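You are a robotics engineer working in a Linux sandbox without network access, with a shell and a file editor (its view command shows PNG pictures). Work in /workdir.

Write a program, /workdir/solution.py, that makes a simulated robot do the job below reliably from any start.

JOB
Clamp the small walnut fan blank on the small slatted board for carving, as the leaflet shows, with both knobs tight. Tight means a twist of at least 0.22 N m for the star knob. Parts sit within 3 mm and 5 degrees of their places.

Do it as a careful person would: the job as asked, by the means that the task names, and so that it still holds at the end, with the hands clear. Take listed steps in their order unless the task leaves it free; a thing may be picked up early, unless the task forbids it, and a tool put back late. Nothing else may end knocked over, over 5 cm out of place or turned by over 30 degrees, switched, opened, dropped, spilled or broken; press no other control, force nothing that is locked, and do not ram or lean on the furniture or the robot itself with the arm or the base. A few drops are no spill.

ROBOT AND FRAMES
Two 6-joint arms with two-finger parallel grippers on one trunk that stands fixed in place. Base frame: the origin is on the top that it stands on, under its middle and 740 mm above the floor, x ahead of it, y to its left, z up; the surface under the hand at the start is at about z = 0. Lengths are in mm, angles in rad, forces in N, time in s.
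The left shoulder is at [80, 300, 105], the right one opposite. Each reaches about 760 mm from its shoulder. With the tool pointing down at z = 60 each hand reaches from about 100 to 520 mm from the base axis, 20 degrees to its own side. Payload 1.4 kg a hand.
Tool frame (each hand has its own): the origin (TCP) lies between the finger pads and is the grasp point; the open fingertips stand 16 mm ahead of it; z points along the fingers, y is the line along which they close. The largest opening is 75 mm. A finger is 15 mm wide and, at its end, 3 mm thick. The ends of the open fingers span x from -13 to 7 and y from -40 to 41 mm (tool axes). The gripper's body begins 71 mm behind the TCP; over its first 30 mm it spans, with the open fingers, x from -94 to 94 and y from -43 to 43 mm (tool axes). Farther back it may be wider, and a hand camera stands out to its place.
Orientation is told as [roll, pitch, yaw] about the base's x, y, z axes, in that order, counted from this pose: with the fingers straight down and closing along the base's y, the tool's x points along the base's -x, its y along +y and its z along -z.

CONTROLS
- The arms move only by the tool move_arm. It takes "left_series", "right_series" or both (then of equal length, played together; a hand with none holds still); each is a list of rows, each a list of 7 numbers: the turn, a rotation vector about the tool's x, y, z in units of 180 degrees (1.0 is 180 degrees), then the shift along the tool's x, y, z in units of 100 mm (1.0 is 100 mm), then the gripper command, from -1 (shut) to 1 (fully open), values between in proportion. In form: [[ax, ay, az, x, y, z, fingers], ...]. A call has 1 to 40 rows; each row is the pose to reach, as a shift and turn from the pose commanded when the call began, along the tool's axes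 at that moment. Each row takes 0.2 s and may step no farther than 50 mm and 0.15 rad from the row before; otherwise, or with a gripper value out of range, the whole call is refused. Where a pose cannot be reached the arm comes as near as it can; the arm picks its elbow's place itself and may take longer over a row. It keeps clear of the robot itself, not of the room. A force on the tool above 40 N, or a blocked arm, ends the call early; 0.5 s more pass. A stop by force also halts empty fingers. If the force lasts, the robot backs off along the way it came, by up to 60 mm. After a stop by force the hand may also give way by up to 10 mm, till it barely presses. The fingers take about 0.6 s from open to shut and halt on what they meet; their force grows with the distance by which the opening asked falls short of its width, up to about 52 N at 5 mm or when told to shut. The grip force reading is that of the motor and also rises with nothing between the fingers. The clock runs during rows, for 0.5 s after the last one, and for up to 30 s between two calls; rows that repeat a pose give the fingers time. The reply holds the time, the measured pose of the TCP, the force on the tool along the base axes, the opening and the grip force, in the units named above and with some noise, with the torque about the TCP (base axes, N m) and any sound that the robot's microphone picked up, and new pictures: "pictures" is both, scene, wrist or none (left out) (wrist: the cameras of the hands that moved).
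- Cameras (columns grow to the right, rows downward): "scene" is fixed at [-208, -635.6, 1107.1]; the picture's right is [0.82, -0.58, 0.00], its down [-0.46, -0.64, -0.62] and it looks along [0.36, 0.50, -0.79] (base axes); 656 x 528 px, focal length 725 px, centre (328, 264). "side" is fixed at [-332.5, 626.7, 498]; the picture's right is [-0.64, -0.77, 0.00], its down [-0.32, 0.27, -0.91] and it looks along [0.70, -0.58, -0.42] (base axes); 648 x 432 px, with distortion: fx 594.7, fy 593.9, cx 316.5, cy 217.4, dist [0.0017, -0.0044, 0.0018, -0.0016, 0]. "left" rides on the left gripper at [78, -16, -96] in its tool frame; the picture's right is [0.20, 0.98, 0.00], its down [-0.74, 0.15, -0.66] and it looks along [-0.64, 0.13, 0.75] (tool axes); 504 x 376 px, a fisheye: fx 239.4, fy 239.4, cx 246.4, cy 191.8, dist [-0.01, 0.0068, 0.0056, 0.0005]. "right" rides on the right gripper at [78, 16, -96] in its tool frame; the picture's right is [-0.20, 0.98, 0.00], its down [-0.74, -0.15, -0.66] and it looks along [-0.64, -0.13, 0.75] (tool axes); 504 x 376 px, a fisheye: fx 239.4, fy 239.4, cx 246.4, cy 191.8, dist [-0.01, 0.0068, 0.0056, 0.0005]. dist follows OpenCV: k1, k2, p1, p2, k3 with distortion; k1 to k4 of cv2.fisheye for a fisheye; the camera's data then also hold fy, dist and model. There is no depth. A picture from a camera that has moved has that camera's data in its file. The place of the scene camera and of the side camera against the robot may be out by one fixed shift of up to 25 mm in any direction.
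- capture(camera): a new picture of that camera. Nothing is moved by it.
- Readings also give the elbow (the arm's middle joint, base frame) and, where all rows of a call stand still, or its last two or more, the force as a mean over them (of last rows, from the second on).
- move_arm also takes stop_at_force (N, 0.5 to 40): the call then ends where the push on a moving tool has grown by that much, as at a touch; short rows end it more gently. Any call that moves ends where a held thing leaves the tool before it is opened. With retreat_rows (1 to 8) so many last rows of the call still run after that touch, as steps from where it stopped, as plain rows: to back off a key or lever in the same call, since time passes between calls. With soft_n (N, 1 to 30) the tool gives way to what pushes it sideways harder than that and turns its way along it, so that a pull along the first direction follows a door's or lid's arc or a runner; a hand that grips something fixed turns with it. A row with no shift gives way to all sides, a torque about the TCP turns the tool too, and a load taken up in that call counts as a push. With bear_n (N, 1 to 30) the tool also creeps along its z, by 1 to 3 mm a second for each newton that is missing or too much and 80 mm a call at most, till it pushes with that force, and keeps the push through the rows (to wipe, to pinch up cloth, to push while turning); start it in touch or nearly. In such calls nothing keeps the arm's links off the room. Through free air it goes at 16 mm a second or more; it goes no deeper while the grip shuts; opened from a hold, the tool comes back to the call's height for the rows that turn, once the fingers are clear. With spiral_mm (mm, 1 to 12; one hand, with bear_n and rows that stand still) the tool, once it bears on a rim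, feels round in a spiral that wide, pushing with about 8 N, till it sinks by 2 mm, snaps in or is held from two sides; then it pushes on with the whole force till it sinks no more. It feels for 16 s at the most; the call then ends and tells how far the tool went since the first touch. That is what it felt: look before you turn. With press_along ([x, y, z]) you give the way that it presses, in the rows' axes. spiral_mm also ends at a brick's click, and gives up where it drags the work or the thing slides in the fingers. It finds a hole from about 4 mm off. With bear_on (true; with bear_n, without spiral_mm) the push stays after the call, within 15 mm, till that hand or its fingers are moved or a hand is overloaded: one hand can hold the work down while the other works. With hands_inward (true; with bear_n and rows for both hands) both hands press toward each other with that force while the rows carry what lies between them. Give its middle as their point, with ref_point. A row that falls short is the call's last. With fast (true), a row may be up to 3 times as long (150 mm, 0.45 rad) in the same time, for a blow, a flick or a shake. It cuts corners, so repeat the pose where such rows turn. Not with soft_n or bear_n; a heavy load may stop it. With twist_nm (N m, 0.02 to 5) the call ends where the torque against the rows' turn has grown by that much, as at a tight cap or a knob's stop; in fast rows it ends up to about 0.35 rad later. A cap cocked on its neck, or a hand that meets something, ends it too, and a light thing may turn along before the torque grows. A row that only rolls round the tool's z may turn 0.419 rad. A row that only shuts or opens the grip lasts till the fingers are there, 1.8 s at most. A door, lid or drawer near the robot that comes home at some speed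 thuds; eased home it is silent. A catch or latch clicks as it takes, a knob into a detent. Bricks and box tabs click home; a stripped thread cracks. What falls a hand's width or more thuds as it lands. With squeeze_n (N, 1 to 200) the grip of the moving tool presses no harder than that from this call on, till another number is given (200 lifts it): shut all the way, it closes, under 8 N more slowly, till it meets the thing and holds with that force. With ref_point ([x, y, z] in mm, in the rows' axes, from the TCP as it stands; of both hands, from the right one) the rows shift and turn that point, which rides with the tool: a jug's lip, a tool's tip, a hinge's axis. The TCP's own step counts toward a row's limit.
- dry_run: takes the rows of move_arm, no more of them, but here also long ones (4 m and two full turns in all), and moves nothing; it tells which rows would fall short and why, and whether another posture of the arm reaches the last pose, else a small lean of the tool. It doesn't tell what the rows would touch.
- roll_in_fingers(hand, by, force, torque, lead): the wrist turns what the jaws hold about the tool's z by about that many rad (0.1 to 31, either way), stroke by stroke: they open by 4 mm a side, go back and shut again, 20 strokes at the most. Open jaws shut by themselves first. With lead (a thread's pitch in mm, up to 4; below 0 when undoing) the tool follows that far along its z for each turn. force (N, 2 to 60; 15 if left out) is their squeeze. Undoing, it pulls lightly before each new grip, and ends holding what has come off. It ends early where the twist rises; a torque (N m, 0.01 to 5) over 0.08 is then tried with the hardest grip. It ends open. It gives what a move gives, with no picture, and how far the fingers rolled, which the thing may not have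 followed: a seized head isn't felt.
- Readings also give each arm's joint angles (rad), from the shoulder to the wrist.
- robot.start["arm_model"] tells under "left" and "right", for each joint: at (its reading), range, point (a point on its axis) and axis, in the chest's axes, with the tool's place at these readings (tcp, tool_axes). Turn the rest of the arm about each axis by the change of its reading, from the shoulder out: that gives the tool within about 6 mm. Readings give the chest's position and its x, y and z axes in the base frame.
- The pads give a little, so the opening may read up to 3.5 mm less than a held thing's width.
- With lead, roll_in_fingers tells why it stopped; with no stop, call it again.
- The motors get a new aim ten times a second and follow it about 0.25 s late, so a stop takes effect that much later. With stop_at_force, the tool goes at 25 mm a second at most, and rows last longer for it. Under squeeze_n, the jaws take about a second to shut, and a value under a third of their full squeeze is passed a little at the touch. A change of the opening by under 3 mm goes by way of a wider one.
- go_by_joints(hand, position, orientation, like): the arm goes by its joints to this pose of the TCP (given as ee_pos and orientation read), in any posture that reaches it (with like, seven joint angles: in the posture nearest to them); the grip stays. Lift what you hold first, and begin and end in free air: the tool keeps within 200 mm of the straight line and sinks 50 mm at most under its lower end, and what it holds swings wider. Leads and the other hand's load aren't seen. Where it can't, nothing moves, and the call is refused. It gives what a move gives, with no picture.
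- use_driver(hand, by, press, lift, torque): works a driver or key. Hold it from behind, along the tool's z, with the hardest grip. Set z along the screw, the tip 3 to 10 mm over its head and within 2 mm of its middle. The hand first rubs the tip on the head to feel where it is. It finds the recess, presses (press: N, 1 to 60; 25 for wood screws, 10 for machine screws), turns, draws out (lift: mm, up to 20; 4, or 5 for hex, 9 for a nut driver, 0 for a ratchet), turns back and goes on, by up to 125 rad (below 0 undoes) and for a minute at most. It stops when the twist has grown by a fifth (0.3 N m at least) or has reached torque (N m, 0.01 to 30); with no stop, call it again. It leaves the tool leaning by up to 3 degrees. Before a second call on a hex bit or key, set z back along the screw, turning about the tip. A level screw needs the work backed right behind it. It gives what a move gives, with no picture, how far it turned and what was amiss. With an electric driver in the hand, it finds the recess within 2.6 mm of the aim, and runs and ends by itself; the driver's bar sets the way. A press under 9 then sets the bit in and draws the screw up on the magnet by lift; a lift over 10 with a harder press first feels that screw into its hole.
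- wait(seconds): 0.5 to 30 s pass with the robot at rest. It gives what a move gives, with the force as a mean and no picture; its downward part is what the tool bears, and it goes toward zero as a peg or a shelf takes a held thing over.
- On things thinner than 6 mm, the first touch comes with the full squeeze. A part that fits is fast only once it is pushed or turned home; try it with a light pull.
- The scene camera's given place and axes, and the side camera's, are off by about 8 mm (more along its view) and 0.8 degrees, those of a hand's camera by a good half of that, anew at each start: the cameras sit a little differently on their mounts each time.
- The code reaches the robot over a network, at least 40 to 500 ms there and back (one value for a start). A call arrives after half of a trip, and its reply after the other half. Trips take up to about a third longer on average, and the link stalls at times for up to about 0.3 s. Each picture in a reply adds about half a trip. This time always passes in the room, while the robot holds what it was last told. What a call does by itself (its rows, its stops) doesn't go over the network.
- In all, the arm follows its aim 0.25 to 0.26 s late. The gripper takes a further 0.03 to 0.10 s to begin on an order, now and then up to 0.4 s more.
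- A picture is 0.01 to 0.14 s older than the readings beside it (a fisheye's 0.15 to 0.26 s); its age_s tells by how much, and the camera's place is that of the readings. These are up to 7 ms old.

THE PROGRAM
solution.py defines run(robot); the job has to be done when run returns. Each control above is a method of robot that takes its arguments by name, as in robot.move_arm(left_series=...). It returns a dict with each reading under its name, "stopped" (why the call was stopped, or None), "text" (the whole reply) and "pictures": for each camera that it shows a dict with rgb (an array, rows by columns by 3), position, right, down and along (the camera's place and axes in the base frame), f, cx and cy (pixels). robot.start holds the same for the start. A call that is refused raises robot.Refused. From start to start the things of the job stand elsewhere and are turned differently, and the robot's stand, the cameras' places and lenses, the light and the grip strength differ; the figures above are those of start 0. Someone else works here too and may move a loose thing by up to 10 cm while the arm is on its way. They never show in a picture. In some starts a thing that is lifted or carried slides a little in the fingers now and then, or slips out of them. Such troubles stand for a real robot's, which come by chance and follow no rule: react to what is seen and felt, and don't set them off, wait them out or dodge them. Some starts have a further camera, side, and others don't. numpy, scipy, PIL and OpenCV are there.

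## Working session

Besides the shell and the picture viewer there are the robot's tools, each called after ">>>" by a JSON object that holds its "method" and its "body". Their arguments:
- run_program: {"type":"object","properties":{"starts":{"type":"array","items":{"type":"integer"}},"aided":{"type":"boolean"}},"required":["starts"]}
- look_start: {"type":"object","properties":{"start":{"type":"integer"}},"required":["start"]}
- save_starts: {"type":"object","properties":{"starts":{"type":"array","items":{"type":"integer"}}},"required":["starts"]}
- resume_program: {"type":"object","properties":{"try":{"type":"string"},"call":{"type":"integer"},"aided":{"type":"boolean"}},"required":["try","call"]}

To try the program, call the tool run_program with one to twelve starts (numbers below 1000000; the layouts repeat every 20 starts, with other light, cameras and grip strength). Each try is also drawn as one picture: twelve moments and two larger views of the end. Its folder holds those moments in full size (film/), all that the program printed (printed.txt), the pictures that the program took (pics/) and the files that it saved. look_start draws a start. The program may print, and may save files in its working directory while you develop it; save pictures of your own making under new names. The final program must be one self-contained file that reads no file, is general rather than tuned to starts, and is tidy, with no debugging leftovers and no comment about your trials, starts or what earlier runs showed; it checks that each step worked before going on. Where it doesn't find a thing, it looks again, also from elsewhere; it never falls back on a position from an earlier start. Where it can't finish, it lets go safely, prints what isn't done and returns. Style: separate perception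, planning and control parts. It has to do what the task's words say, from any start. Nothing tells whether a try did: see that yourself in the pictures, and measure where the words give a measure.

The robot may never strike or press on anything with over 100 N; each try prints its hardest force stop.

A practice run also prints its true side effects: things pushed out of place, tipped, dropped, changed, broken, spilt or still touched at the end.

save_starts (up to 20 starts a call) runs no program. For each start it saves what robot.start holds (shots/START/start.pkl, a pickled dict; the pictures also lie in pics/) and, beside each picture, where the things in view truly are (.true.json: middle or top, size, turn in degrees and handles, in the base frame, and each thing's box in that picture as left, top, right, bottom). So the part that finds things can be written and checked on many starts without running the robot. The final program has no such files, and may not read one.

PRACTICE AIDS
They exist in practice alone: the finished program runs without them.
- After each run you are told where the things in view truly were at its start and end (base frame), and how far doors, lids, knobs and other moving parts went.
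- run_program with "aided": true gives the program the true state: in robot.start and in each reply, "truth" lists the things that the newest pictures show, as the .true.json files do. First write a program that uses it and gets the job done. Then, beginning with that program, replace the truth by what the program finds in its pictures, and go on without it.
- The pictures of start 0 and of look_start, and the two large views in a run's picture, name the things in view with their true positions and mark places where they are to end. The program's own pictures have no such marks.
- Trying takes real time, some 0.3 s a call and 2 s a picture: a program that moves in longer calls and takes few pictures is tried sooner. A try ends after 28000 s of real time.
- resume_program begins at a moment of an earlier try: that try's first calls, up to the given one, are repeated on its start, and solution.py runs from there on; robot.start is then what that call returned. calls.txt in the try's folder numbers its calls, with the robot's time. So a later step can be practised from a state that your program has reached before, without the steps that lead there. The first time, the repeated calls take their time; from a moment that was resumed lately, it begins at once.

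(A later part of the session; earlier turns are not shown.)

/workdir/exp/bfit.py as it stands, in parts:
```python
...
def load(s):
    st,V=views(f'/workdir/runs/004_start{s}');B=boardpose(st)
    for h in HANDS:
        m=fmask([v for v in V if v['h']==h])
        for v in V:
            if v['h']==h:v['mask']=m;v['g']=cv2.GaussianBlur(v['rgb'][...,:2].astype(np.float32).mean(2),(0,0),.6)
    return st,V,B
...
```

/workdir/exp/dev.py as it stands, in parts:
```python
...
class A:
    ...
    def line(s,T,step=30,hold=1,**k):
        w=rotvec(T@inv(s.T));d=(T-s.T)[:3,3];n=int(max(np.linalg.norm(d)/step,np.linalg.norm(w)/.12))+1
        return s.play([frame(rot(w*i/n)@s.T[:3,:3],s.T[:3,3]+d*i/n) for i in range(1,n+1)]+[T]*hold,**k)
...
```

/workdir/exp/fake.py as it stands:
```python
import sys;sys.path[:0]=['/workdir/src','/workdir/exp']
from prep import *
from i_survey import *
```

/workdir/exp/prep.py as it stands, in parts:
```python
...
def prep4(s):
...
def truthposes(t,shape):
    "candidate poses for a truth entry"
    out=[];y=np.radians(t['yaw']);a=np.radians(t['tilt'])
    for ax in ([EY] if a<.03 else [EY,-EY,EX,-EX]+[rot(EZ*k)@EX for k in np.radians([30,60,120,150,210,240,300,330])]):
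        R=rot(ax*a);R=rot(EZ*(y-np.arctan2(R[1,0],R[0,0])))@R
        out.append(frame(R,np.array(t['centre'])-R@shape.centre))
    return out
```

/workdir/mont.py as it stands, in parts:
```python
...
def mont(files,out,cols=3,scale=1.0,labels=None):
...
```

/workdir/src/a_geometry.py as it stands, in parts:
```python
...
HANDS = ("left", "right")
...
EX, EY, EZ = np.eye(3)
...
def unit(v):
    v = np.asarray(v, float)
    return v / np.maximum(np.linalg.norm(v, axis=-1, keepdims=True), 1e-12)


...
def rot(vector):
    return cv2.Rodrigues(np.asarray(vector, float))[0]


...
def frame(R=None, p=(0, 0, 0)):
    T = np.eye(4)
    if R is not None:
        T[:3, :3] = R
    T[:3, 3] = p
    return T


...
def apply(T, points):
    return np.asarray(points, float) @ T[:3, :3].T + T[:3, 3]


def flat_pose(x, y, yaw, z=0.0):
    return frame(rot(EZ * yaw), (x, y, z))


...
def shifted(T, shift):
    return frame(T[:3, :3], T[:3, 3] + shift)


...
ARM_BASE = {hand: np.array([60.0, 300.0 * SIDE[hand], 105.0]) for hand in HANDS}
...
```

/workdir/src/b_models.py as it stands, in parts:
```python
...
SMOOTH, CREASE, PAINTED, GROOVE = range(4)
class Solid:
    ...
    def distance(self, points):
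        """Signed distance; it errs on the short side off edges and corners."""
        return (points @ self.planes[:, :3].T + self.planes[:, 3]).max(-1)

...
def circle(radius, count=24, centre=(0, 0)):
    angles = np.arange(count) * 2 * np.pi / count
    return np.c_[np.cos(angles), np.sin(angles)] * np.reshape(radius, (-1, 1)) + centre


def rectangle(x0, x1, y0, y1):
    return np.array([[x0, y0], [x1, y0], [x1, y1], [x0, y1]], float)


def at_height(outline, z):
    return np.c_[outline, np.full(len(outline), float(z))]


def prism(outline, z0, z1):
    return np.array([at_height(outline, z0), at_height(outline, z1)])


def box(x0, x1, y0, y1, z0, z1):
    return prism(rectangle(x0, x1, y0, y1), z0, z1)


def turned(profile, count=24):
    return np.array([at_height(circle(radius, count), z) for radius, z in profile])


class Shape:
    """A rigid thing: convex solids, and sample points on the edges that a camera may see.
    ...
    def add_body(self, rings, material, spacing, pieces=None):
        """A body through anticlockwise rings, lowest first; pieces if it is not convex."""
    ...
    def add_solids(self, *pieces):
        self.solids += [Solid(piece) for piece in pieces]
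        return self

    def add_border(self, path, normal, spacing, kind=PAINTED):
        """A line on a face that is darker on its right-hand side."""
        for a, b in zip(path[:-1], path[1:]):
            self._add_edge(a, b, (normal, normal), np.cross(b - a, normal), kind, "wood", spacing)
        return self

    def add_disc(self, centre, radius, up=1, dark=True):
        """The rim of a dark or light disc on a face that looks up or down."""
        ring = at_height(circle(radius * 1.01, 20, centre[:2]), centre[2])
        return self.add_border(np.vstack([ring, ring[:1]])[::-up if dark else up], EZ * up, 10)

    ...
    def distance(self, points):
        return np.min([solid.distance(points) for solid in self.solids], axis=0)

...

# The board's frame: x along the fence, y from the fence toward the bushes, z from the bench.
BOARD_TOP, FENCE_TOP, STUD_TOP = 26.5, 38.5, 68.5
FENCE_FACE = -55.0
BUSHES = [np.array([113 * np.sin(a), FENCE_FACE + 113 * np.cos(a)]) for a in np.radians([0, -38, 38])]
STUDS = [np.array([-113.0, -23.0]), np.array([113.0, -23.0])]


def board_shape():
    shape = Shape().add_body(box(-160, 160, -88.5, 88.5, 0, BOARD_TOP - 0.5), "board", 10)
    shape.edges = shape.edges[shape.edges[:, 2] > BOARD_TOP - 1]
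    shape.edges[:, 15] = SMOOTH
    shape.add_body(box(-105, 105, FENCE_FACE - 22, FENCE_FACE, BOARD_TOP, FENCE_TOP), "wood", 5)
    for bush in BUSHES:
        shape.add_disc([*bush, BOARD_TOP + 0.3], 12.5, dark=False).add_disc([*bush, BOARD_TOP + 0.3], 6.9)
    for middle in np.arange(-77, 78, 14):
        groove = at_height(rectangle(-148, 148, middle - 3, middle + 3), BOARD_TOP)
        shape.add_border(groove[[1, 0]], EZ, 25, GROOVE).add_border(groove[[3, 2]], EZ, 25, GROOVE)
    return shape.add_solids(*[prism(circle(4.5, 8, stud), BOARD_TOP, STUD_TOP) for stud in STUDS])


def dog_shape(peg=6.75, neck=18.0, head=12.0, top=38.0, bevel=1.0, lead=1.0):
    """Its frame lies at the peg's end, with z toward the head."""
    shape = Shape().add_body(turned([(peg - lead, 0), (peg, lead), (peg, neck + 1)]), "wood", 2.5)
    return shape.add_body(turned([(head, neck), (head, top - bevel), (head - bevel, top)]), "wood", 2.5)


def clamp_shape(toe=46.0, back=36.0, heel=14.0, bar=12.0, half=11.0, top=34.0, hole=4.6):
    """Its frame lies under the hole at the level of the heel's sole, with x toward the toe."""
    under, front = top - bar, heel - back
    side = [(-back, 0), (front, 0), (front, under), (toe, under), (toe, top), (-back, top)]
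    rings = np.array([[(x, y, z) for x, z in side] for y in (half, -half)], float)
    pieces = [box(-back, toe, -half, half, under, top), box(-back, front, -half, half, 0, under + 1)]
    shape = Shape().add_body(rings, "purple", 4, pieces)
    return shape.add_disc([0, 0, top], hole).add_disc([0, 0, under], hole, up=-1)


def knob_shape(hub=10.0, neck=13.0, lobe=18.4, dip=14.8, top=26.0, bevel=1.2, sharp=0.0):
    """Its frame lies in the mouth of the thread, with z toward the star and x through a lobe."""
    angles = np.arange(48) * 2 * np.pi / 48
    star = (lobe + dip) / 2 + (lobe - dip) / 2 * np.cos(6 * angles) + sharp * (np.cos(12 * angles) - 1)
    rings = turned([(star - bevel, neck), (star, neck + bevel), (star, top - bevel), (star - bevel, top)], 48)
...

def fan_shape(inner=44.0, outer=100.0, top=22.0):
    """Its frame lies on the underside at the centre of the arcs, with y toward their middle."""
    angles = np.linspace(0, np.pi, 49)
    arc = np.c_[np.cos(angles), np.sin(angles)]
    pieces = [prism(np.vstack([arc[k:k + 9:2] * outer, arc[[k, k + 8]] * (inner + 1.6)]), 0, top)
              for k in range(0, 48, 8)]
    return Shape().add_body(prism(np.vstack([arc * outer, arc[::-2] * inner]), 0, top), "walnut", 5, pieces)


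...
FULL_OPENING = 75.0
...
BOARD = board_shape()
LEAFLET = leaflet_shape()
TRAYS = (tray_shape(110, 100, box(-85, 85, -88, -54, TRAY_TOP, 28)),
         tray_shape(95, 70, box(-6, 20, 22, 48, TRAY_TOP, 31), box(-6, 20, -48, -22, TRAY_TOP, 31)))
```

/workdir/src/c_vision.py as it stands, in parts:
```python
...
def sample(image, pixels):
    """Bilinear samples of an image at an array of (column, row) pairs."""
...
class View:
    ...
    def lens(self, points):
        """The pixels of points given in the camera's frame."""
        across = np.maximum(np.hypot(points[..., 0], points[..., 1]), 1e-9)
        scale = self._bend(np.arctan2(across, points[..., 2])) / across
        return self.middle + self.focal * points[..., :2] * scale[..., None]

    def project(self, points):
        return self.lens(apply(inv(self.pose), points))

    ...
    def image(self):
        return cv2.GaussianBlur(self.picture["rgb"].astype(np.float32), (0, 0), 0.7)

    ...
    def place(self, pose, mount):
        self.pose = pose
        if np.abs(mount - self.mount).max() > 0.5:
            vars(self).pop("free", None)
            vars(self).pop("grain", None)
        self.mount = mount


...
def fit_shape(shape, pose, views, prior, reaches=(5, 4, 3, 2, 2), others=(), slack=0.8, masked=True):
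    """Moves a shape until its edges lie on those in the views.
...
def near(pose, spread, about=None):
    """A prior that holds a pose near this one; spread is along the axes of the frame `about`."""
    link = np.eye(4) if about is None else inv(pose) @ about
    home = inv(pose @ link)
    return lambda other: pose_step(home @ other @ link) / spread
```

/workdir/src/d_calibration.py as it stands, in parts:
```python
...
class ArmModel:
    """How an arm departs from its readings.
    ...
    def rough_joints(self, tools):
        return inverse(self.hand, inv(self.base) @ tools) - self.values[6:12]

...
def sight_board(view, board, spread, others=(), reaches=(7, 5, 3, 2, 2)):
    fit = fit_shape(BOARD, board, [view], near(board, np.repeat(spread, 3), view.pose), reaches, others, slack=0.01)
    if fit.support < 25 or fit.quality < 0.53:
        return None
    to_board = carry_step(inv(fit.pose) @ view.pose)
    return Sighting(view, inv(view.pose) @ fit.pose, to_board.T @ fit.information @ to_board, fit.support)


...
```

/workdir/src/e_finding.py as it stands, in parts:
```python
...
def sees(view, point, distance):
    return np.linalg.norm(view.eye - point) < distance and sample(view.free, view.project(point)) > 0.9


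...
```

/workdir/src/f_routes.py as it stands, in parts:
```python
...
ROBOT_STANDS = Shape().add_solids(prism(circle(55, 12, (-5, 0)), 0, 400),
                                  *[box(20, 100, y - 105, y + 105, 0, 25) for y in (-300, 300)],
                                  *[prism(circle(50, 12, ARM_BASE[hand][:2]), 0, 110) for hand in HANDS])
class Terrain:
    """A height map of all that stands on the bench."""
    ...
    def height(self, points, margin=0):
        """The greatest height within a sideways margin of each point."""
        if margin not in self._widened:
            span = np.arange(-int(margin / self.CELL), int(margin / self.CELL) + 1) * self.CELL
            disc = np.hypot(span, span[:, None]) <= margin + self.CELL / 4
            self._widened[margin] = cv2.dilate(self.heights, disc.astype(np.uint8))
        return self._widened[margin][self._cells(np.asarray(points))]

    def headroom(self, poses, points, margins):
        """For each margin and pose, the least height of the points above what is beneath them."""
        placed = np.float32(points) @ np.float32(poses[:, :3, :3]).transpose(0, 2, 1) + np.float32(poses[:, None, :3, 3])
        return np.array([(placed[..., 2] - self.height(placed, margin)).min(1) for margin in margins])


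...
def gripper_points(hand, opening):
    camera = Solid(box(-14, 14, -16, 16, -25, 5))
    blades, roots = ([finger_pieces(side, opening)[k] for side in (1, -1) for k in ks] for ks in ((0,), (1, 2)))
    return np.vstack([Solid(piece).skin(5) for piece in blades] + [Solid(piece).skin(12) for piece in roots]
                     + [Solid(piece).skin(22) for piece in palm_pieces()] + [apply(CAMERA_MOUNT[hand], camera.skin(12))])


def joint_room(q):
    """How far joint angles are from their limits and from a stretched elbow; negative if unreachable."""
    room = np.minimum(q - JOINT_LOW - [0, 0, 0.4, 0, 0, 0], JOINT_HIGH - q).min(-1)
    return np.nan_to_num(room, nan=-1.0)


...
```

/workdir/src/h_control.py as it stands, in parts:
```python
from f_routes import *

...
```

View /workdir/v/a.png

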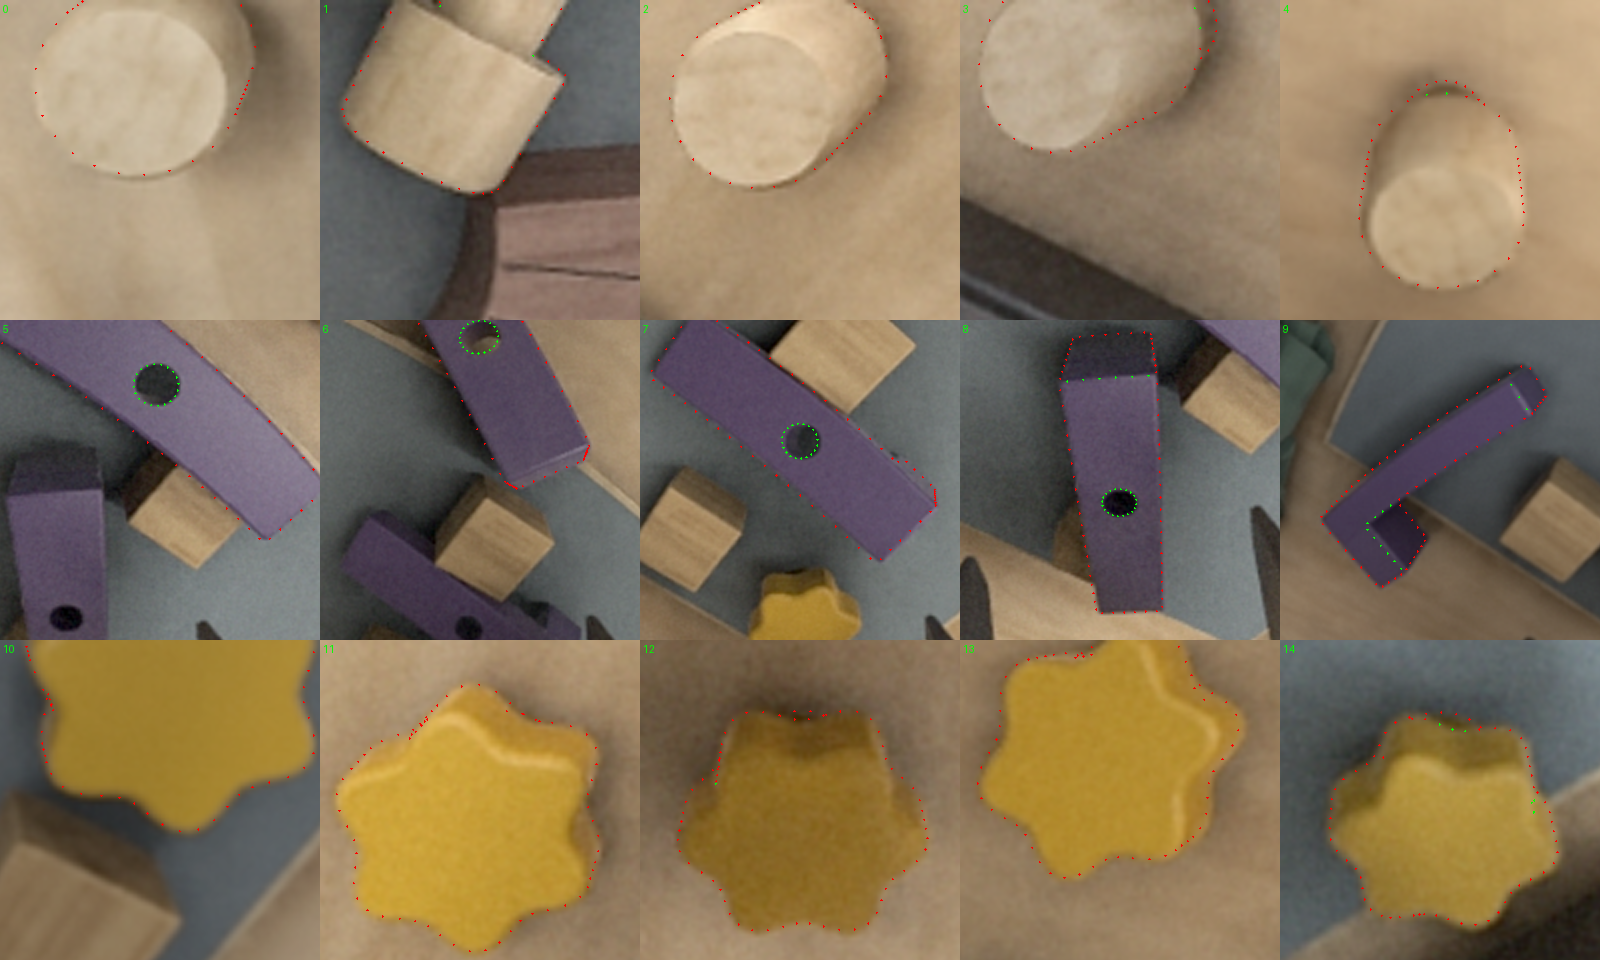

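```bash
cd /workdir && export OMP_NUM_THREADS=1 OPENBLAS_NUM_THREADS=1 && cat > t3.py <<'E'
import sys;sys.path.insert(0,'exp')
from prep import *
def dog2(peg=6.75, neck=18.0, head=12.0, top=38.0, lead=1.0,ll=1.5):
    shape = Shape().add_body(turned([(peg - lead, 0), (peg, ll), (peg, neck + 1)]), "wood", 2.5)
    return shape.add_body(turned([(head, neck), (head, top)]), "wood", 2.5)
def board2(T=26.5,fz=12,f1=-55,fw=22,fl=105,ro=12.5,ri=6.9,bz=.3,R=113,A=38,c=-55,w=88.5,l=160,ez=.5,g=3):
    shape = Shape().add_body(box(-l, l, -w, w, 0, T - ez), "board", 10)
    shape.edges = shape.edges[shape.edges[:, 2] > T - ez-.2]
    shape.edges[:, 15] = SMOOTH
    shape.add_body(box(-fl, fl, f1 - fw, f1, T, T+fz), "wood", 5)
    for a in np.radians([0,-A,A]):
        b=[R*np.sin(a),c+R*np.cos(a),T+bz];shape.add_disc(b, ro, dark=False).add_disc(b, ri)
    for middle in np.arange(-77, 78, 14):
        groove = at_height(rectangle(-148, 148, middle - g, middle + g), T)
        shape.add_border(groove[[1, 0]], EZ, 25, GROOVE).add_border(groove[[3, 2]], EZ, 25, GROOVE)
    return shape
D=pickle.load(open('v/parts.pkl','rb'))
import inspect
for k in sys.argv[1:]:
    F=dict(dog=dog2,clamp=clamp_shape,knob=knob_shape,fan=fan_shape,board=board2)[k]
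    if k=='board':
        D[k]=[]
        for s in(0,12):
            st,V,S,C=prep4(s);D[k]+=[(C.board,[v],1) for h in HANDS for v in [v for v in V if v.hand==h][7:23:2]]
    P={n:p.default for n,p in inspect.signature(F).parameters.items() if n!='T'};items=[[p,W[:4]] for p,W,q in D[k]]
    def ev(P,keep=False):
        sh=F(**P);e=[]
        for it in items:
            f=fit_shape(sh,it[0],it[1],near(it[0],[2,2,2,.02,.02,.1]),(2.4,1.5),slack=.01 if k=='board' else .8);e.append(f.quality)
            if keep:it[0]=f.pose
        return np.mean(e)
    print(k,ev(P,1))
    for d in(1,.5,.3):
        for n in P:
            dd=d*(2 if n=='neck' else .5 if n in('bevel','sharp','lead','A') else 1);xs=np.array([-1,0,1])*dd;y=[ev({**P,n:P[n]+x}) for x in xs];c=np.polyfit(xs,y,2)
            P[n]+=np.clip(-c[1]/2/c[0],-dd,dd) if c[0]<0 else xs[np.argmax(y)]
            if n in('bevel','ll','lead'):P[n]=max(P[n],.55)
        print(k,round(ev(P,1),3),{n:round(float(x),2) for n,x in P.items()},flush=True)
E
(python3 t3.py dog clamp fan > v/o1.txt &  python3 t3.py knob board > v/o2.txt; wait); cat v/o1.txt v/o2.txt
```

```text
dog 0.6488210033600507
dog 0.683 {'peg': 6.61, 'neck': 18.72, 'head': 11.78, 'top': 37.69, 'lead': 1.42, 'll': 2.01}
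dog 0.691 {'peg': 6.67, 'neck': 18.42, 'head': 11.76, 'top': 37.51, 'lead': 1.51, 'll': 2.13}
dog 0.693 {'peg': 6.85, 'neck': 18.15, 'head': 11.77, 'top': 37.21, 'lead': 1.5, 'll': 2.11}
clamp 0.6656029897496286
clamp 0.746 {'toe': 45.86, 'back': 35.78, 'heel': 15.0, 'bar': 11.0, 'half': 10.81, 'top': 33.36, 'hole': 4.37}
clamp 0.754 {'toe': 45.58, 'back': 35.65, 'heel': 15.17, 'bar': 11.22, 'half': 10.69, 'top': 33.37, 'hole': 4.28}
clamp 0.755 {'toe': 45.55, 'back': 35.57, 'heel': 15.26, 'bar': 11.27, 'half': 10.67, 'top': 33.07, 'hole': 4.27}
fan 0.8612944638308342
fan 0.887 {'inner': 44.17, 'outer': 99.89, 'top': 21.48}
fan 0.888 {'inner': 44.08, 'outer': 99.9, 'top': 21.42}
fan 0.888 {'inner': 44.07, 'outer': 99.91, 'top': 21.44}
knob 0.7960647106523905
knob 0.832 {'hub': 9.11, 'neck': 13.06, 'lobe': 18.3, 'dip': 14.74, 'top': 26.26, 'bevel': 1.17, 'sharp': 0.08}
knob 0.834 {'hub': 9.1, 'neck': 12.9, 'lobe': 18.28, 'dip': 14.66, 'top': 26.35, 'bevel': 1.16, 'sharp': 0.1}
knob 0.835 {'hub': 9.13, 'neck': 12.85, 'lobe': 18.26, 'dip': 14.64, 'top': 26.37, 'bevel': 1.15, 'sharp': 0.1}
board 0.813786597007746
board 0.872 {'fz': 11.45, 'f1': -55.22, 'fw': 21.82, 'fl': 104.94, 'ro': 12.54, 'ri': 6.91, 'bz': 0.31, 'R': 113.26, 'A': 37.8, 'c': -54.95, 'w': 88.39, 'l': 160.03, 'ez': -0.5, 'g': 3.0}
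board 0.889 {'fz': 11.95, 'f1': -55.3, 'fw': 21.8, 'fl': 105.12, 'ro': 12.58, 'ri': 6.98, 'bz': 0.77, 'R': 113.42, 'A': 37.85, 'c': -54.98, 'w': 88.34, 'l': 160.02, 'ez': -0.67, 'g': 3.11}
board 0.892 {'fz': 12.18, 'f1': -55.26, 'fw': 21.81, 'fl': 105.18, 'ro': 12.59, 'ri': 7.0, 'bz': 1.03, 'R': 113.36, 'A': 37.85, 'c': -54.98, 'w': 88.36, 'l': 160.06, 'ez': -0.37, 'g': 3.41}
```

```bash
cd /workdir && export OMP_NUM_THREADS=1 OPENBLAS_NUM_THREADS=1 && python3 - <<'E'
s=open('src/b_models.py').read()
i=s.index("# The board's frame");j=s.index('def fan_shape')
s=s[:i]+'''# The board's frame: x along the fence, y from the fence toward the bushes, z from the bench.
BOARD_TOP, FENCE_TOP, STUD_TOP = 28.0, 39.5, 68.5
FENCE_FACE = -55.2
FAN_CENTRE = np.array([0.0, -54.5])
BUSHES = [FAN_CENTRE + 112.9 * np.array([np.sin(a), np.cos(a)]) for a in np.radians([0, -38, 38])]
STUDS = [np.array([-113.0, -23.0]), np.array([113.0, -23.0])]


def board_shape():
    shape = Shape().add_body(box(-160, 160, -88.4, 88.4, 0, BOARD_TOP - 0.5), "board", 10)
    shape.edges = shape.edges[shape.edges[:, 2] > BOARD_TOP - 1]
    shape.edges[:, 15] = SMOOTH
    shape.add_body(box(-105.1, 105.1, FENCE_FACE - 21.8, FENCE_FACE, BOARD_TOP - 0.7, FENCE_TOP), "wood", 5)
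    for bush in BUSHES:
        shape.add_disc([*bush, BOARD_TOP + 0.2], 12.6, dark=False).add_disc([*bush, BOARD_TOP + 0.2], 7.0)
    for middle in np.arange(-77, 78, 14):
        groove = at_height(rectangle(-148, 148, middle - 3.3, middle + 3.3), BOARD_TOP - 0.8)
        shape.add_border(groove[[1, 0]], EZ, 25, GROOVE).add_border(groove[[3, 2]], EZ, 25, GROOVE)
    return shape.add_solids(*[prism(circle(4.5, 8, stud), BOARD_TOP, STUD_TOP) for stud in STUDS])


DOG_PEG, DOG_LENGTH = 18.0, 37.7


def dog_shape():
    """Its frame lies at the peg's end, with z toward the head."""
    shape = Shape().add_body(turned([(5.4, 0), (6.75, 2), (6.75, DOG_PEG + 1)]), "wood", 2.5)
    return shape.add_body(turned([(11.8, DOG_PEG + 0.3), (11.8, DOG_LENGTH)]), "wood", 2.5)


CLAMP_HEIGHT, CLAMP_BAR = 33.7, 11.4


def clamp_shape():
    """Its frame lies under the hole at the level of the heel's sole, with x toward the toe."""
    back, front, toe, half, under = -35.7, -20.3, 45.7, 10.75, CLAMP_HEIGHT - CLAMP_BAR
    side = [(back, 0), (front, 0), (front, under), (toe, under), (toe, CLAMP_HEIGHT), (back, CLAMP_HEIGHT)]
    rings = np.array([[(x, y, z) for x, z in side] for y in (half, -half)], float)
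    pieces = [box(back, toe, -half, half, under, CLAMP_HEIGHT), box(back, front, -half, half, 0, under + 1)]
    shape = Shape().add_body(rings, "purple", 4, pieces)
    return shape.add_disc([0, 0, CLAMP_HEIGHT], 4.3).add_disc([0, 0, under], 4.3, up=-1)


KNOB_HUB, KNOB_HEIGHT = 12.8, 26.2


def knob_shape():
    """Its frame lies in the mouth of the thread, with z toward the star and x through a lobe."""
    star, bevel = 16.45 + 1.83 * np.cos(np.arange(48) * np.pi / 4), 1.15
    rings = turned([(star - bevel, KNOB_HUB), (star, KNOB_HUB + bevel),
                    (star, KNOB_HEIGHT - bevel), (star - bevel, KNOB_HEIGHT)], 48)
    spokes = [rings[:, (np.arange(48) - k + 2) % 24 <= 4] for k in (0, 8, 16)]
    shape = Shape().add_body(rings, "amber", 3, spokes + [rings[:, 4::8]])
    return shape.add_body(turned([(9.1, 0), (9.1, KNOB_HUB + 1)]), "amber", 2.5).add_disc([0, 0, 0], 4, up=-1)


'''+s[j:]
s=s.replace('def fan_shape(inner=44.0, outer=100.0, top=22.0):','FAN_INNER, FAN_OUTER, FAN_HEIGHT = 44.0, 100.0, 21.7\n\n\ndef fan_shape():').replace("    angles = np.linspace(0, np.pi, 49)","    inner, outer, top, angles = FAN_INNER, FAN_OUTER, FAN_HEIGHT, np.linspace(0, np.pi, 49)")
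open('src/b_models.py','w').write(s)
E
rm v/cal4_*; python3 t2.py | tr '|' '\n' | sed 's/[][]/ /g' | awk 'NF>6{n[$2]++;x[$2]+=$6;y[$2]+=$7;z[$2]+=$8;q[$2]+=substr($5,2)}END{for(k in n)print k,x[k]/n[k],y[k]/n[k],z[k]/n[k],q[k]/n[k]}'
cat > t3.py <<'E'
import sys;sys.path.insert(0,'exp')
from prep import *
g=np.arange(-10,10.01,.1);ims=[];A={}
for s in (0,5,12,13,18):
    st,V,S,C=prep4(s)
    for v in V:
        if not any(sees(v,apply(C.board,[*u,55]),260) for u in STUDS):continue
        sg=sight_board(v,C.board,(1,.003),reaches=(3,2,2))
        if not sg:continue
        for k,u in enumerate(STUDS):
            if not sees(v,apply(C.board,[*u,55]),260):continue
            X,Y=np.meshgrid(g,g);im=v.image.mean(2)/np.exp(v.bench[2])
            for j,P in enumerate([np.dstack([X+u[0],Y+u[1],X*0+50]),np.dstack([X+u[0],Y+u[1],X*0+66]),np.dstack([X+u[0],X*0+u[1],66-Y])]):
                A.setdefault((k,j),[]).append(sample(im,v.lens(apply(sg.board,P))))
for k in sorted(A):
    m=np.percentile(A[k],35,axis=0);b=m>(m.max()*.35+m[5,5]*.65);c=ndimage.center_of_mass(b);print(k,len(A[k]),g[0]+.1*np.array(c[::-1]),np.sqrt(b.sum()/np.pi)*.1,66-g[np.argmax(b.any(1))])
    ims.append(np.dstack([np.clip(m*250,0,255).astype(np.uint8)]*3))
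mont(ims,'v/a.png',6)
E
python3 t3.py
```

```text
fan 0.414 0.774 0.186 0.878
knob 0.1325 -0.919167 0.3025 0.829167
clamp 0.0808333 -0.655833 0.81 0.756667
dog 0.0938889 0.0716667 -0.612222 0.682222
(0, 0) 94 [-1.   -0.51] 4.543390377132349 71.80000000000001
(0, 1) 94 [-0.66 -0.13] 4.570283878642589 71.30000000000001
(0, 2) 94 [-0.76  1.97] 6.416896981932557 73.10000000000001
(1, 0) 95 [-0.17 -0.66] 5.106149505969669 71.80000000000001
(1, 1) 95 [-0.21 -0.44] 4.3181701139077955 70.90000000000002
(1, 2) 95 [-0.09  1.86] 7.161208401036136 74.7
```

View /workdir/v/a.png

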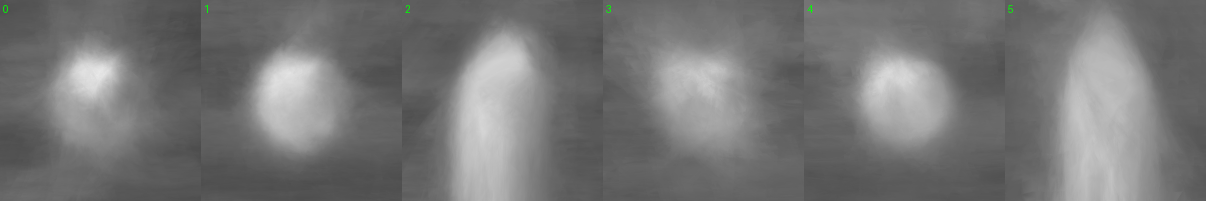

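```bash
cd /workdir && export OMP_NUM_THREADS=1 OPENBLAS_NUM_THREADS=1 && python3 - <<'E'
s=open('src/b_models.py').read()
s=s.replace("[np.array([-113.0, -23.0]), np.array([113.0, -23.0])]","[np.array([-113.2, -23.1]), np.array([113.2, -23.1])]")
s+='''

@dataclass(eq=False)
class Kind:
    """One kind of loose part.

    folds counts the turns about its z that look alike, downs are the directions in its frame
    on which it can rest, and places are its poses on the board when the job is done.
    """
    name: str
    shape: Shape
    material: str
    folds: int
    downs: tuple
    places: list

    @cached_property
    def spins(self):
        return np.array([flat_pose(0, 0, k * 2 * np.pi / self.folds) for k in range(self.folds)])

    def resting(self, down):
        """The pose in which it lies that way down on the level z = 0, with its middle over the origin."""
        R = Rotation.align_vectors([-EZ], [down])[0].as_matrix()
        return frame(R, -np.r_[(R @ self.shape.centre)[:2], (self.shape.vertices @ R[2]).min()])

    def headings(self, down, count):
        """The resting pose at count headings, less those that look alike."""
        distinct = count if any(down[:2]) else max(count // self.folds, 1)
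        return [flat_pose(0, 0, k * 2 * np.pi / count) @ self.resting(down) for k in range(distinct)]


DOG = Kind("bench dog", dog_shape(), "wood", 24, ((0, 0, -1), (0, 0, 1), (1, 0, 0)),
           [flat_pose(*bush, 0, BOARD_TOP - DOG_PEG) for bush in BUSHES])
FAN = Kind("fan blank", fan_shape(), "walnut", 1, ((0, 0, -1),), [flat_pose(*FAN_CENTRE, 0, BOARD_TOP)])
CLAMP = Kind("clamp", clamp_shape(), "purple", 1, ((0.32, 0, -0.95), (0, 1, 0), (0, -1, 0), (0, 0, 1), (-1, 0, 0)),
             [flat_pose(*stud, yaw, BOARD_TOP) for stud, yaw in zip(STUDS, (0, np.pi))])
KNOB = Kind("star knob", knob_shape(), "amber", 6, ((0, 0, -1), (0, 0, 1), (0, 0.88, -0.47), (0, 1, 0)),
            [flat_pose(*stud, 0, BOARD_TOP + CLAMP_HEIGHT) for stud in STUDS])
'''
open('src/b_models.py','w').write(s)
E
cat > src/g_grasps.py <<'E'
from f_routes import *

# =============================================================================
# Planning: how to hold a part, and where to set it down for another hold
# =============================================================================

HOVER = 36.0
REGRASP_COST = 4.0
PICK_GAPS, RELEASE_GAP = (22.0, 11.0), 11.0


@dataclass
class Grasp:
    """The tool's pose in a part's frame; fitting tells whether the part can be fitted so."""
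    tool: np.ndarray
    width: float
    cost: float
    fitting: bool


def pinches(kind, point, across, width, cost, fitting_lean, depths=(4, 9, 12), leans=range(-180, 180, 10)):
    """Grasps that close on a point along one line, leaning (degrees) about that line."""
    straight = -EZ if abs(across[2]) < 0.5 else EY
    for sign, lean, depth in itertools.product((1, -1), leans, depths):
        y = sign * np.asarray(across, float)
        z = rot(y * np.radians(lean)) @ straight
        R = np.c_[np.cross(y, z), y, z]
        tool = frame(R, point - R @ [0, 0, depth])
        if kind.shape.distance(apply(tool, gripper_points("left", width + 5))).min() > 1:
            yield Grasp(tool, width, cost + 0.25 * max(depth - 9, 0) + 0.03 * depth, abs(lean) <= fitting_lean)


@cache
def grasps_of(kind):
    if kind is DOG:
        families = [pinches(kind, EZ * z, EY, 24, cost, 70) for z, cost in ((28, 0), (32, 0.5))]
        families.append(pinches(kind, EZ * 7, EY, 13.5, 0.5, -1, (9, 12)))
    elif kind is CLAMP:
        middle = CLAMP_HEIGHT - CLAMP_BAR / 2
        families = [pinches(kind, (x, 0, middle), EY, 22, abs(x) / 30, 60) for x in (-27, -13, 0, 15, 34)]
        families += [pinches(kind, (x, 0, middle), EZ, 12, 0.5, -1, (4, 9)) for x in (15, 34)]
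    elif kind is KNOB:
        families = [pinches(kind, EZ * (KNOB_HUB + KNOB_HEIGHT) / 2, EY, 32, 0, 30)]
    else:
        radii = at_height(circle(1, 36)[1:18], 0)
        families = [pinches(kind, r * (FAN_INNER + FAN_OUTER) / 2 + EZ * FAN_HEIGHT / 2, r, 56.5, 2 * r[0] ** 2, 40,
                            (8,), range(-40, 41, 10)) for r in radii]
    return list(itertools.chain(*families))


def opening_for(grasp_width, gap):
    return min(grasp_width + gap, FULL_OPENING)


def rate_tools(arm, terrain, tools, openings):
    """The cost of coming straight down to each tool pose; infinite where that cannot be done."""
    shape, openings = tools.shape[:-2], np.broadcast_to(openings, tools.shape[:-2]).ravel()
    tools = tools.reshape(-1, 4, 4)
    costs = np.full(len(tools), np.inf)
    index = np.flatnonzero((tools[:, 2, 2] < -0.3) & (np.abs(tools[:, 2, 1]) < 0.55))
    room = np.minimum(*(joint_room(arm.rough_joints(frame(None, EZ * z) @ tools[index])) for z in (0, HOVER)))
    index, room = index[room > 0.02], room[room > 0.02]
    costs[index] = 0.03 / room + 1.5 * (1 + tools[index, 2, 2]) + 3 * np.abs(tools[index, 2, 1])
    for opening in np.unique(openings):
        points, same = gripper_points(arm.hand, opening), index[openings[index] == opening]
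        low = (tools[same, 2, :3] @ points[ConvexHull(points).vertices].T).min(1, initial=np.inf) + tools[same, 2, 3] < 1.5
        costs[same[low]] = np.inf
        for chunk in np.array_split(same[~low], len(same) // 500 + 1):
            tight, snug, wide = terrain.headroom(tools[chunk], points, (2, 6, 12))
            costs[chunk] += np.where(tight < 1.5, np.inf, 1 / tight.clip(1) + 1.2 * (snug < 1) + 0.4 * (wide < 1))
    return costs.reshape(shape)


def rate_grasps(arm, terrain, kind, poses, gap):
    """Costs by pose of the part, grasp and spin."""
    grasps = grasps_of(kind)
    tools = np.asarray(poses)[:, None, None] @ (kind.spins @ np.array([grasp.tool for grasp in grasps])[:, None])
    return rate_tools(arm, terrain, tools, [[opening_for(grasp.width, gap)] for grasp in grasps])


def free_spots(terrain, kind):
    """A few points of the bare bench, well spread, with room round them for a part and the hand."""
    grid = Terrain.GRID[::5, ::5].reshape(-1, 2)
    room = (cv2.distanceTransform((terrain.heights < 1).astype(np.uint8), cv2.DIST_L2, 5) * Terrain.CELL)[::5, ::5].ravel()
    reach = np.array([np.linalg.norm(grid - ARM_BASE[hand][:2], axis=1) for hand in HANDS])
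    usable = (room > kind.shape.radius + 10) & (grid[:, 0] > 90) & (np.abs(grid[:, 1]) < 400) & (abs(reach.min(0) - 290) < 130)
    merit = np.where(usable, room.clip(0, 80) - 0.12 * reach.max(0), -np.inf)
    spots = []
    while len(spots) < 6 and np.isfinite(merit.max()):
        spots.append(grid[merit.argmax()])
        merit[np.linalg.norm(grid - spots[-1], axis=1) < 70] = -np.inf
    return spots


@dataclass
class Transfer:
    """One pick and place. start and end are poses of the part, spun to suit the grasp."""
    hand: str
    grasp: Grasp
    opening: float
    start: np.ndarray
    end: np.ndarray
    final: bool
    cost: float


class TransferPlanner:
    """Finds the cheapest chain of picks and places that brings a part to its goal."""

    def __init__(self, arms, terrain, kind, goal):
        self.arms, self.terrain, self.kind, self.grasps = arms, terrain, kind, grasps_of(kind)
        self.holding = np.array([grasp.cost for grasp in self.grasps])
        self.poses = [goal]
        self.costs = self._rate(self.poses, RELEASE_GAP) + [[0 if grasp.fitting else np.inf] for grasp in self.grasps]
        self.onward = np.zeros(1)

    def _rate(self, poses, gap):
        return np.stack([rate_grasps(self.arms[hand], self.terrain, self.kind, poses, gap) for hand in HANDS], 1)

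    def _add_stopovers(self):
        stopovers = [shifted(pose, [*spot, 1.0]) for spot in free_spots(self.terrain, self.kind)
                     for down in self.kind.downs for pose in self.kind.headings(down, 12)]
        if not stopovers:
            return
        self.poses += stopovers
        self.costs = np.concatenate([self.costs, self._rate(stopovers, PICK_GAPS[0])])
        visit = self.costs.min(3)
        self.onward = np.r_[0, np.full(len(stopovers), np.inf)]
        for _ in range(4):
            held = (visit + self.onward[:, None, None]).min(0) + self.holding
            self.onward[1:] = REGRASP_COST + (visit[1:] + held).min((1, 2))

    def _best(self, pose, picking):
        placing = self.costs + self.onward[:, None, None, None]
        totals = picking.min((0, 3)) + self.holding + placing.min((0, 3))
        hand, grasp = np.unravel_index(totals.argmin(), totals.shape)
        (gap, first), (end, last) = (divmod(costs[:, hand, grasp].argmin(), self.kind.folds) for costs in (picking, placing))
        return Transfer(HANDS[hand], self.grasps[grasp], opening_for(self.grasps[grasp].width, PICK_GAPS[gap]),
                        pose @ self.kind.spins[first], self.poses[end] @ self.kind.spins[last], end == 0, totals.min())

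    def first_transfer(self, pose):
        picking = np.concatenate([self._rate([pose], gap) + k for k, gap in enumerate(PICK_GAPS)])
        if self._best(pose, picking).cost > REGRASP_COST + 1.5 and len(self.poses) == 1:
            self._add_stopovers()
        return self._best(pose, picking)
E
sed -i 's/^from f_routes import/from g_grasps import/' src/h_control.py
cat >> exp/fake.py <<'E'
import json
KINDS={'pine bench dog':DOG,'hold-down clamp':CLAMP,'star knob':KNOB,'small walnut fan blank':FAN}
def truthlist(s):
    import glob;out={}
    for f in glob.glob(f'/workdir/shots/{s}/pics/*.true.json'):
        d=json.load(open(f));d=d if isinstance(d,list) else d['things']
        for t in d:out[t['name'],tuple(t['centre'])]=t
    return list(out.values())
def truthworld(tr):
    fix=[(ROBOT_STANDS,np.eye(4))];parts=[]
    for t in tr:
        n=t['name']
        if 'yaw' not in t:continue
        P=flat_pose(*t['centre'][:2],np.radians(t['yaw']))
        if 'slatted' in n:B=P;fix.append((BOARD,P))
        if n=='blank board':fix.append((TRAYS[0],P))
        if n=='clamp board':fix.append((TRAYS[1],P))
        if 'leaflet' in n:fix.append((LEAFLET,P@flat_pose(0,-94,0)))
        if n in KINDS:
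            k=KINDS[n];c=truthposes(t,k.shape);parts.append([k,c[2] if k is not DOG and 50<t['tilt']<100 else c[0]])
    return B,fix,parts
E
cat > t3.py <<'E'
import sys;sys.path.insert(0,'exp')
from fake import *
arms={h:ArmModel(h) for h in HANDS}
t=time.time();print([len(grasps_of(k)) for k in KINDS.values()],time.time()-t)
for s in map(int,sys.argv[1:]):
    B,fix,parts=truthworld(truthlist(s));t=time.time();print(s,end=' ')
    for k in(DOG,FAN,CLAMP,KNOB):
        for p,pl in zip([p for p in parts if p[0] is k],k.places):
            T=Terrain(fix+[(o[0].shape,o[1]) for o in parts if o is not p]);P=TransferPlanner(arms,T,k,B@pl);o=''
            for i in range(5):
                x=P.first_transfer(p[1])
                if i==0:o='%s T%d %.1f'%(k.name[-4:],np.degrees(np.arccos(p[1][2,2])),x.cost)
                if not np.isfinite(x.cost):break
                o+=' %s%d>%d'%(x.hand[0],*[np.degrees(np.arccos(min(1,-(a@x.grasp.tool)[2,2])))+.5 for a in(x.start,x.end)]);p[1]=x.end
                if x.final:break
            p[1]=B@pl;print(o,end='|')
    print(round(time.time()-t),'s')
E
python3 t3.py 0 1 5 8 18 19
```

```text
[508, 1292, 216, 116] 1.0042295455932617
0  dog T0 0.9 l0>0| dog T0 0.8 l0>0| dog T0 0.9 r10>10|lank T0 inf|lamp T90 inf|lamp T18 0.7 r8>10|knob T0 0.9 r30>30|knob T0 0.6 r10>10|5 s
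1  dog T0 0.8 l0>0| dog T0 0.8 l0>0| dog T0 1.3 l20>20|lank T4 inf|lamp T18 0.9 l8>10|lamp T18 0.8 r8>10|knob T0 1.0 l30>30|knob T60 9.5 r30>40 l10>10|1 s
5  dog T90 11.6 l10>10 r50>40 l10>10| dog T0 0.8 l0>0| dog T0 0.9 r0>0|lank T0 inf|lamp T18 2.1 l22>40|lamp T18 1.6 r12>30|knob T180 inf|knob T0 0.5 r10>10|4 s
8  dog T179 11.3 l40>50 r30>60| dog T0 0.8 l0>0| dog T0 0.9 r10>10|lank T4 inf|lamp T18 5.1 r2>1 l9>10|lamp T18 0.6 r8>10|knob T0 0.8 r30>30|knob T0 0.5 r10>10|6 s
18  dog T0 0.9 l0>0| dog T0 1.1 l10>10| dog T0 0.8 l0>0|lank T0 inf|lamp T25 1.8 r46>20|lamp T18 2.7 r8>10|knob T0 0.8 r20>20|knob T0 0.5 r10>10|1 s
19  dog T0 1.0 r10>10| dog T102 12.2 l15>10 l50>40| dog T0 0.8 r0>0|lank T0 inf|lamp T18 5.4 r22>21 l9>10|lamp T18 0.9 r8>10|knob T0 0.6 r20>20|knob T0 0.5 r0>0|10 s
```

```bash
cd /workdir && export OMP_NUM_THREADS=1 OPENBLAS_NUM_THREADS=1 && python3 - <<'E'
s=open('src/g_grasps.py').read()
s=s.replace("leans=range(-180, 180, 10)):","leans=range(-180, 180, 10), back=0):").replace("point - R @ [0, 0, depth]","point - R @ [-back, 0, depth]").replace("r, 56.5, 2","r, 58, 2").replace("(8,), range(-40, 41, 10))","(10,), range(-40, 41, 10), 5)")
open('src/g_grasps.py','w').write(s)
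E
cat > t4.py <<'E'
import sys;sys.path.insert(0,'exp')
from fake import *
arms={h:ArmModel(h) for h in HANDS}
for s in (0,5,12):
  B,fix,parts=truthworld(truthlist(s))
  for k in(DOG,CLAMP,KNOB):
    p=[p for p in parts if p[0] is k][0]
    T=Terrain(fix+[(o[0].shape,o[1]) for o in parts if o is not p and (k is DOG or o[0] in(CLAMP,KNOB))]);P=TransferPlanner(arms,T,k,B@k.places[0]);t=time.time();P._add_stopovers()
    sp=free_spots(T,k);o=P.onward[1:].reshape(len(sp),-1);i=0;print(s,k.name,np.array(sp).tolist(),round(time.time()-t,1))
    for d in k.downs:
        n=len(k.headings(d,12));print('   ',d,o[:,i:i+n].min().round(1),np.isfinite(o[:,i:i+n]).mean().round(2),end='');i+=n
    print(' pick',np.isfinite(P._rate([p[1]],11.)).sum(),P.first_transfer(p[1]).cost)
print(len(grasps_of(FAN)))
E
python3 t4.py
```

```text
0 bench dog [[130.0, 0.0], [180.0, -50.0], [180.0, 50.0], [110.0, -70.0], [110.0, 70.0], [140.0, 140.0]] 3.0
    (0, 0, -1) 4.9 1.0    (0, 0, 1) 14.4 1.0    (1, 0, 0) 8.0 1.0 pick 1342 0.8805003101546549
0 clamp [[130.0, 0.0], [180.0, -50.0], [180.0, 50.0], [110.0, -70.0], [110.0, 70.0], [160.0, 120.0]] 2.6
    (0.32, 0, -0.95) 4.5 1.0    (0, 1, 0) 11.5 1.0    (0, -1, 0) 11.5 1.0    (0, 0, 1) 13.4 1.0    (-1, 0, 0) 5.3 1.0 pick 0 inf
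0 star knob [[130.0, 0.0], [180.0, -50.0], [180.0, 50.0], [110.0, -70.0], [110.0, 70.0], [160.0, 120.0]] 0.4
    (0, 0, -1) 4.5 1.0    (0, 0, 1) inf 0.0    (0, 0.88, -0.47) inf 0.0    (0, 1, 0) inf 0.0 pick 168 0.8821473238390634
5 bench dog [[130.0, 0.0], [180.0, -50.0], [120.0, 70.0], [110.0, -70.0], [160.0, -120.0], [140.0, 140.0]] 2.6
    (0, 0, -1) 4.9 1.0    (0, 0, 1) 17.1 1.0    (1, 0, 0) 10.7 1.0 pick 66 11.647459876816209
5 clamp [[130.0, 0.0], [180.0, -50.0], [180.0, 50.0], [110.0, -70.0], [110.0, 70.0], [160.0, -120.0]] 2.4
    (0.32, 0, -0.95) 4.5 1.0    (0, 1, 0) 11.5 1.0    (0, -1, 0) 11.5 1.0    (0, 0, 1) 13.5 1.0    (-1, 0, 0) 5.3 1.0 pick 73 1.7218837528922066
5 star knob [[130.0, 0.0], [180.0, -50.0], [180.0, 50.0], [110.0, -70.0], [110.0, 70.0], [160.0, 120.0]] 0.4
    (0, 0, -1) 4.5 1.0    (0, 0, 1) inf 0.0    (0, 0.88, -0.47) inf 0.0    (0, 1, 0) inf 0.0 pick 26 inf
12 bench dog [[100.0, -110.0], [110.0, 30.0], [200.0, 20.0], [230.0, -280.0], [300.0, -280.0], [100.0, -40.0]] 2.4
    (0, 0, -1) 4.8 1.0    (0, 0, 1) 12.6 1.0    (1, 0, 0) 6.2 1.0 pick 0 inf
12 clamp [[100.0, -110.0], [110.0, 30.0], [200.0, 20.0], [230.0, -280.0], [300.0, -280.0], [150.0, -160.0]] 2.1
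    (0.32, 0, -0.95) 4.7 1.0    (0, 1, 0) 12.1 0.99    (0, -1, 0) 12.3 0.97    (0, 0, 1) 14.3 1.0    (-1, 0, 0) 5.9 1.0 pick 145 0.681424431973956
12 star knob [[100.0, -110.0], [110.0, 30.0], [180.0, -180.0], [200.0, 20.0], [220.0, -270.0], [290.0, -280.0]] 0.3
    (0, 0, -1) 4.5 1.0    (0, 0, 1) inf 0.0    (0, 0.88, -0.47) inf 0.0    (0, 1, 0) inf 0.0 pick 236 0.6637662641788505
136
```

```bash
cd /workdir && export OMP_NUM_THREADS=1 OPENBLAS_NUM_THREADS=1 && python3 - <<'E'
s=open('src/b_models.py').read()
s=s.replace('''    on which it can rest, and places are its poses on the board when the job is done.
''','''    on which it can rest, and places are its poses on the board when the job is done. In each
    pair of settlings, the part set down the first way tips a little and rests the second way.
''').replace("    places: list\n","    places: list\n    settlings: tuple = ()\n")
s=s.replace("for bush in BUSHES])\nFAN","for bush in BUSHES], (((1, 0, 0.42), (1, 0, 0)),))\nFAN")
s=s.replace("for stud in STUDS])\n'''","X").replace("BOARD_TOP + CLAMP_HEIGHT) for stud in STUDS])","BOARD_TOP + CLAMP_HEIGHT) for stud in STUDS],\n            (((0, 0.3, -1), (0, 0, -1)), ((0, 1, 0.18), (0, 1, 0))))")
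open('src/b_models.py','w').write(s)
s=open('src/g_grasps.py').read()
i=s.index("        stopovers = [shifted");j=s.index("    def _best")
s=s[:i]+'''        kind = self.kind
        stopovers = [frame(None, [*spot, 1.0]) @ pair for spot in free_spots(self.terrain, kind)
                     for put, rest in (*zip(kind.downs, kind.downs), *kind.settlings)
                     for pair in zip(kind.headings(put, 12), itertools.cycle(kind.headings(rest, 12)))]
        if not stopovers:
            return
        poses, index = np.unique(np.concatenate(stopovers), axis=0, return_inverse=True)
        costs, (put, rest) = self._rate(poses, PICK_GAPS[0]), index.reshape(-1, 2).T
        self.poses += list(poses[put])
        self.costs = np.concatenate([self.costs, costs[put]])
        placing, picking = self.costs.min(3), costs.min(3)[rest]
        self.onward = np.r_[0, np.full(len(put), np.inf)]
        for _ in range(4):
            held = (placing + self.onward[:, None, None]).min(0) + self.holding
            self.onward[1:] = REGRASP_COST + (picking + held).min((1, 2))

'''+s[j:]
s=s.replace("families = [pinches(kind, EZ * (KNOB_HUB + KNOB_HEIGHT) / 2, EY, 32, 0, 30)]","star = EZ * (KNOB_HUB + KNOB_HEIGHT) / 2\n        families = [pinches(kind, star, EY, 32, 0, 30), pinches(kind, star, EX, 36.6, 1, -1),\n                    pinches(kind, EZ * 5, EX, 18.2, 1, -1, (12,))]")
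s=s.replace("costs = np.full(len(tools), np.inf)","costs = np.full(len(tools), np.inf, np.float32)")
s=s.replace('''    tools = np.asarray(poses)[:, None, None] @ (kind.spins @ np.array([grasp.tool for grasp in grasps])[:, None])
    return rate_tools(arm, terrain, tools, [[opening_for(grasp.width, gap)] for grasp in grasps])''','''    holds = kind.spins @ np.array([grasp.tool for grasp in grasps])[:, None]
    openings = np.array([[opening_for(grasp.width, gap)] for grasp in grasps])
    return np.concatenate([rate_tools(arm, terrain, some[:, None, None] @ holds, openings)
                           for some in np.array_split(np.asarray(poses), len(poses) // 10 + 1)])''')
open('src/g_grasps.py','w').write(s)
E
python3 t4.py | grep -v '\[\['; cat > t5.py <<'E'
import sys;sys.path.insert(0,'exp')
from fake import *
ims=[]
for s,c in((0,(400,-305,20)),(12,(316,527,21))):
    st,V,S,C=prep4(s);c=np.array(c);W=sorted([v for v in V if sees(v,c,330)],key=lambda v:-unit(v.eye-c)[2])[:2]
    g=np.arange(-70,70,.4);X,Y=np.meshgrid(g,g,indexing='ij');P=np.dstack([X+c[0],Y+c[1],X*0+28])
    B,fix,parts=truthworld(truthlist(s));T=Terrain(fix+[(o[0].shape,o[1]) for o in parts])
    ims+=[sample(v.picture['rgb'],v.project(P)) for v in W]+[np.dstack([(T.height(P)*7).clip(0,255).astype(np.uint8)]*3)]
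mont(ims,'v/a.png',3)
E
python3 t5.py
```

```text
    (0, 0, -1) 4.9 1.0    (0, 0, 1) 13.5 1.0    (1, 0, 0) 8.0 1.0 pick 1342 0.880500305891037
    (0.32, 0, -0.95) 4.5 1.0    (0, 1, 0) 11.5 1.0    (0, -1, 0) 11.5 1.0    (0, 0, 1) 13.4 1.0    (-1, 0, 0) 5.3 1.0 pick 0 inf
    (0, 0, -1) 4.5 1.0    (0, 0, 1) 17.7 1.0    (0, 0.88, -0.47) 10.2 1.0    (0, 1, 0) 10.6 1.0 pick 352 0.882147307395935
    (0, 0, -1) 4.9 1.0    (0, 0, 1) 16.2 1.0    (1, 0, 0) 10.7 1.0 pick 66 11.578061093986033
    (0.32, 0, -0.95) 4.5 1.0    (0, 1, 0) 11.5 1.0    (0, -1, 0) 11.5 1.0    (0, 0, 1) 13.5 1.0    (-1, 0, 0) 5.3 1.0 pick 73 1.7218837332725525
    (0, 0, -1) 4.5 1.0    (0, 0, 1) 17.7 1.0    (0, 0.88, -0.47) 10.2 1.0    (0, 1, 0) 10.6 1.0 pick 96 13.751871040463447
    (0, 0, -1) 4.8 1.0    (0, 0, 1) 11.7 1.0    (1, 0, 0) 6.2 1.0 pick 0 inf
    (0.32, 0, -0.95) 4.7 1.0    (0, 1, 0) 12.1 0.99    (0, -1, 0) 12.3 0.97    (0, 0, 1) 14.3 1.0    (-1, 0, 0) 5.9 1.0 pick 145 0.6814244341850281
    (0, 0, -1) 4.5 1.0    (0, 0, 1) 17.8 1.0    (0, 0.88, -0.47) 10.2 1.0    (0, 1, 0) 10.6 1.0 pick 494 0.6637662750482559
136
```

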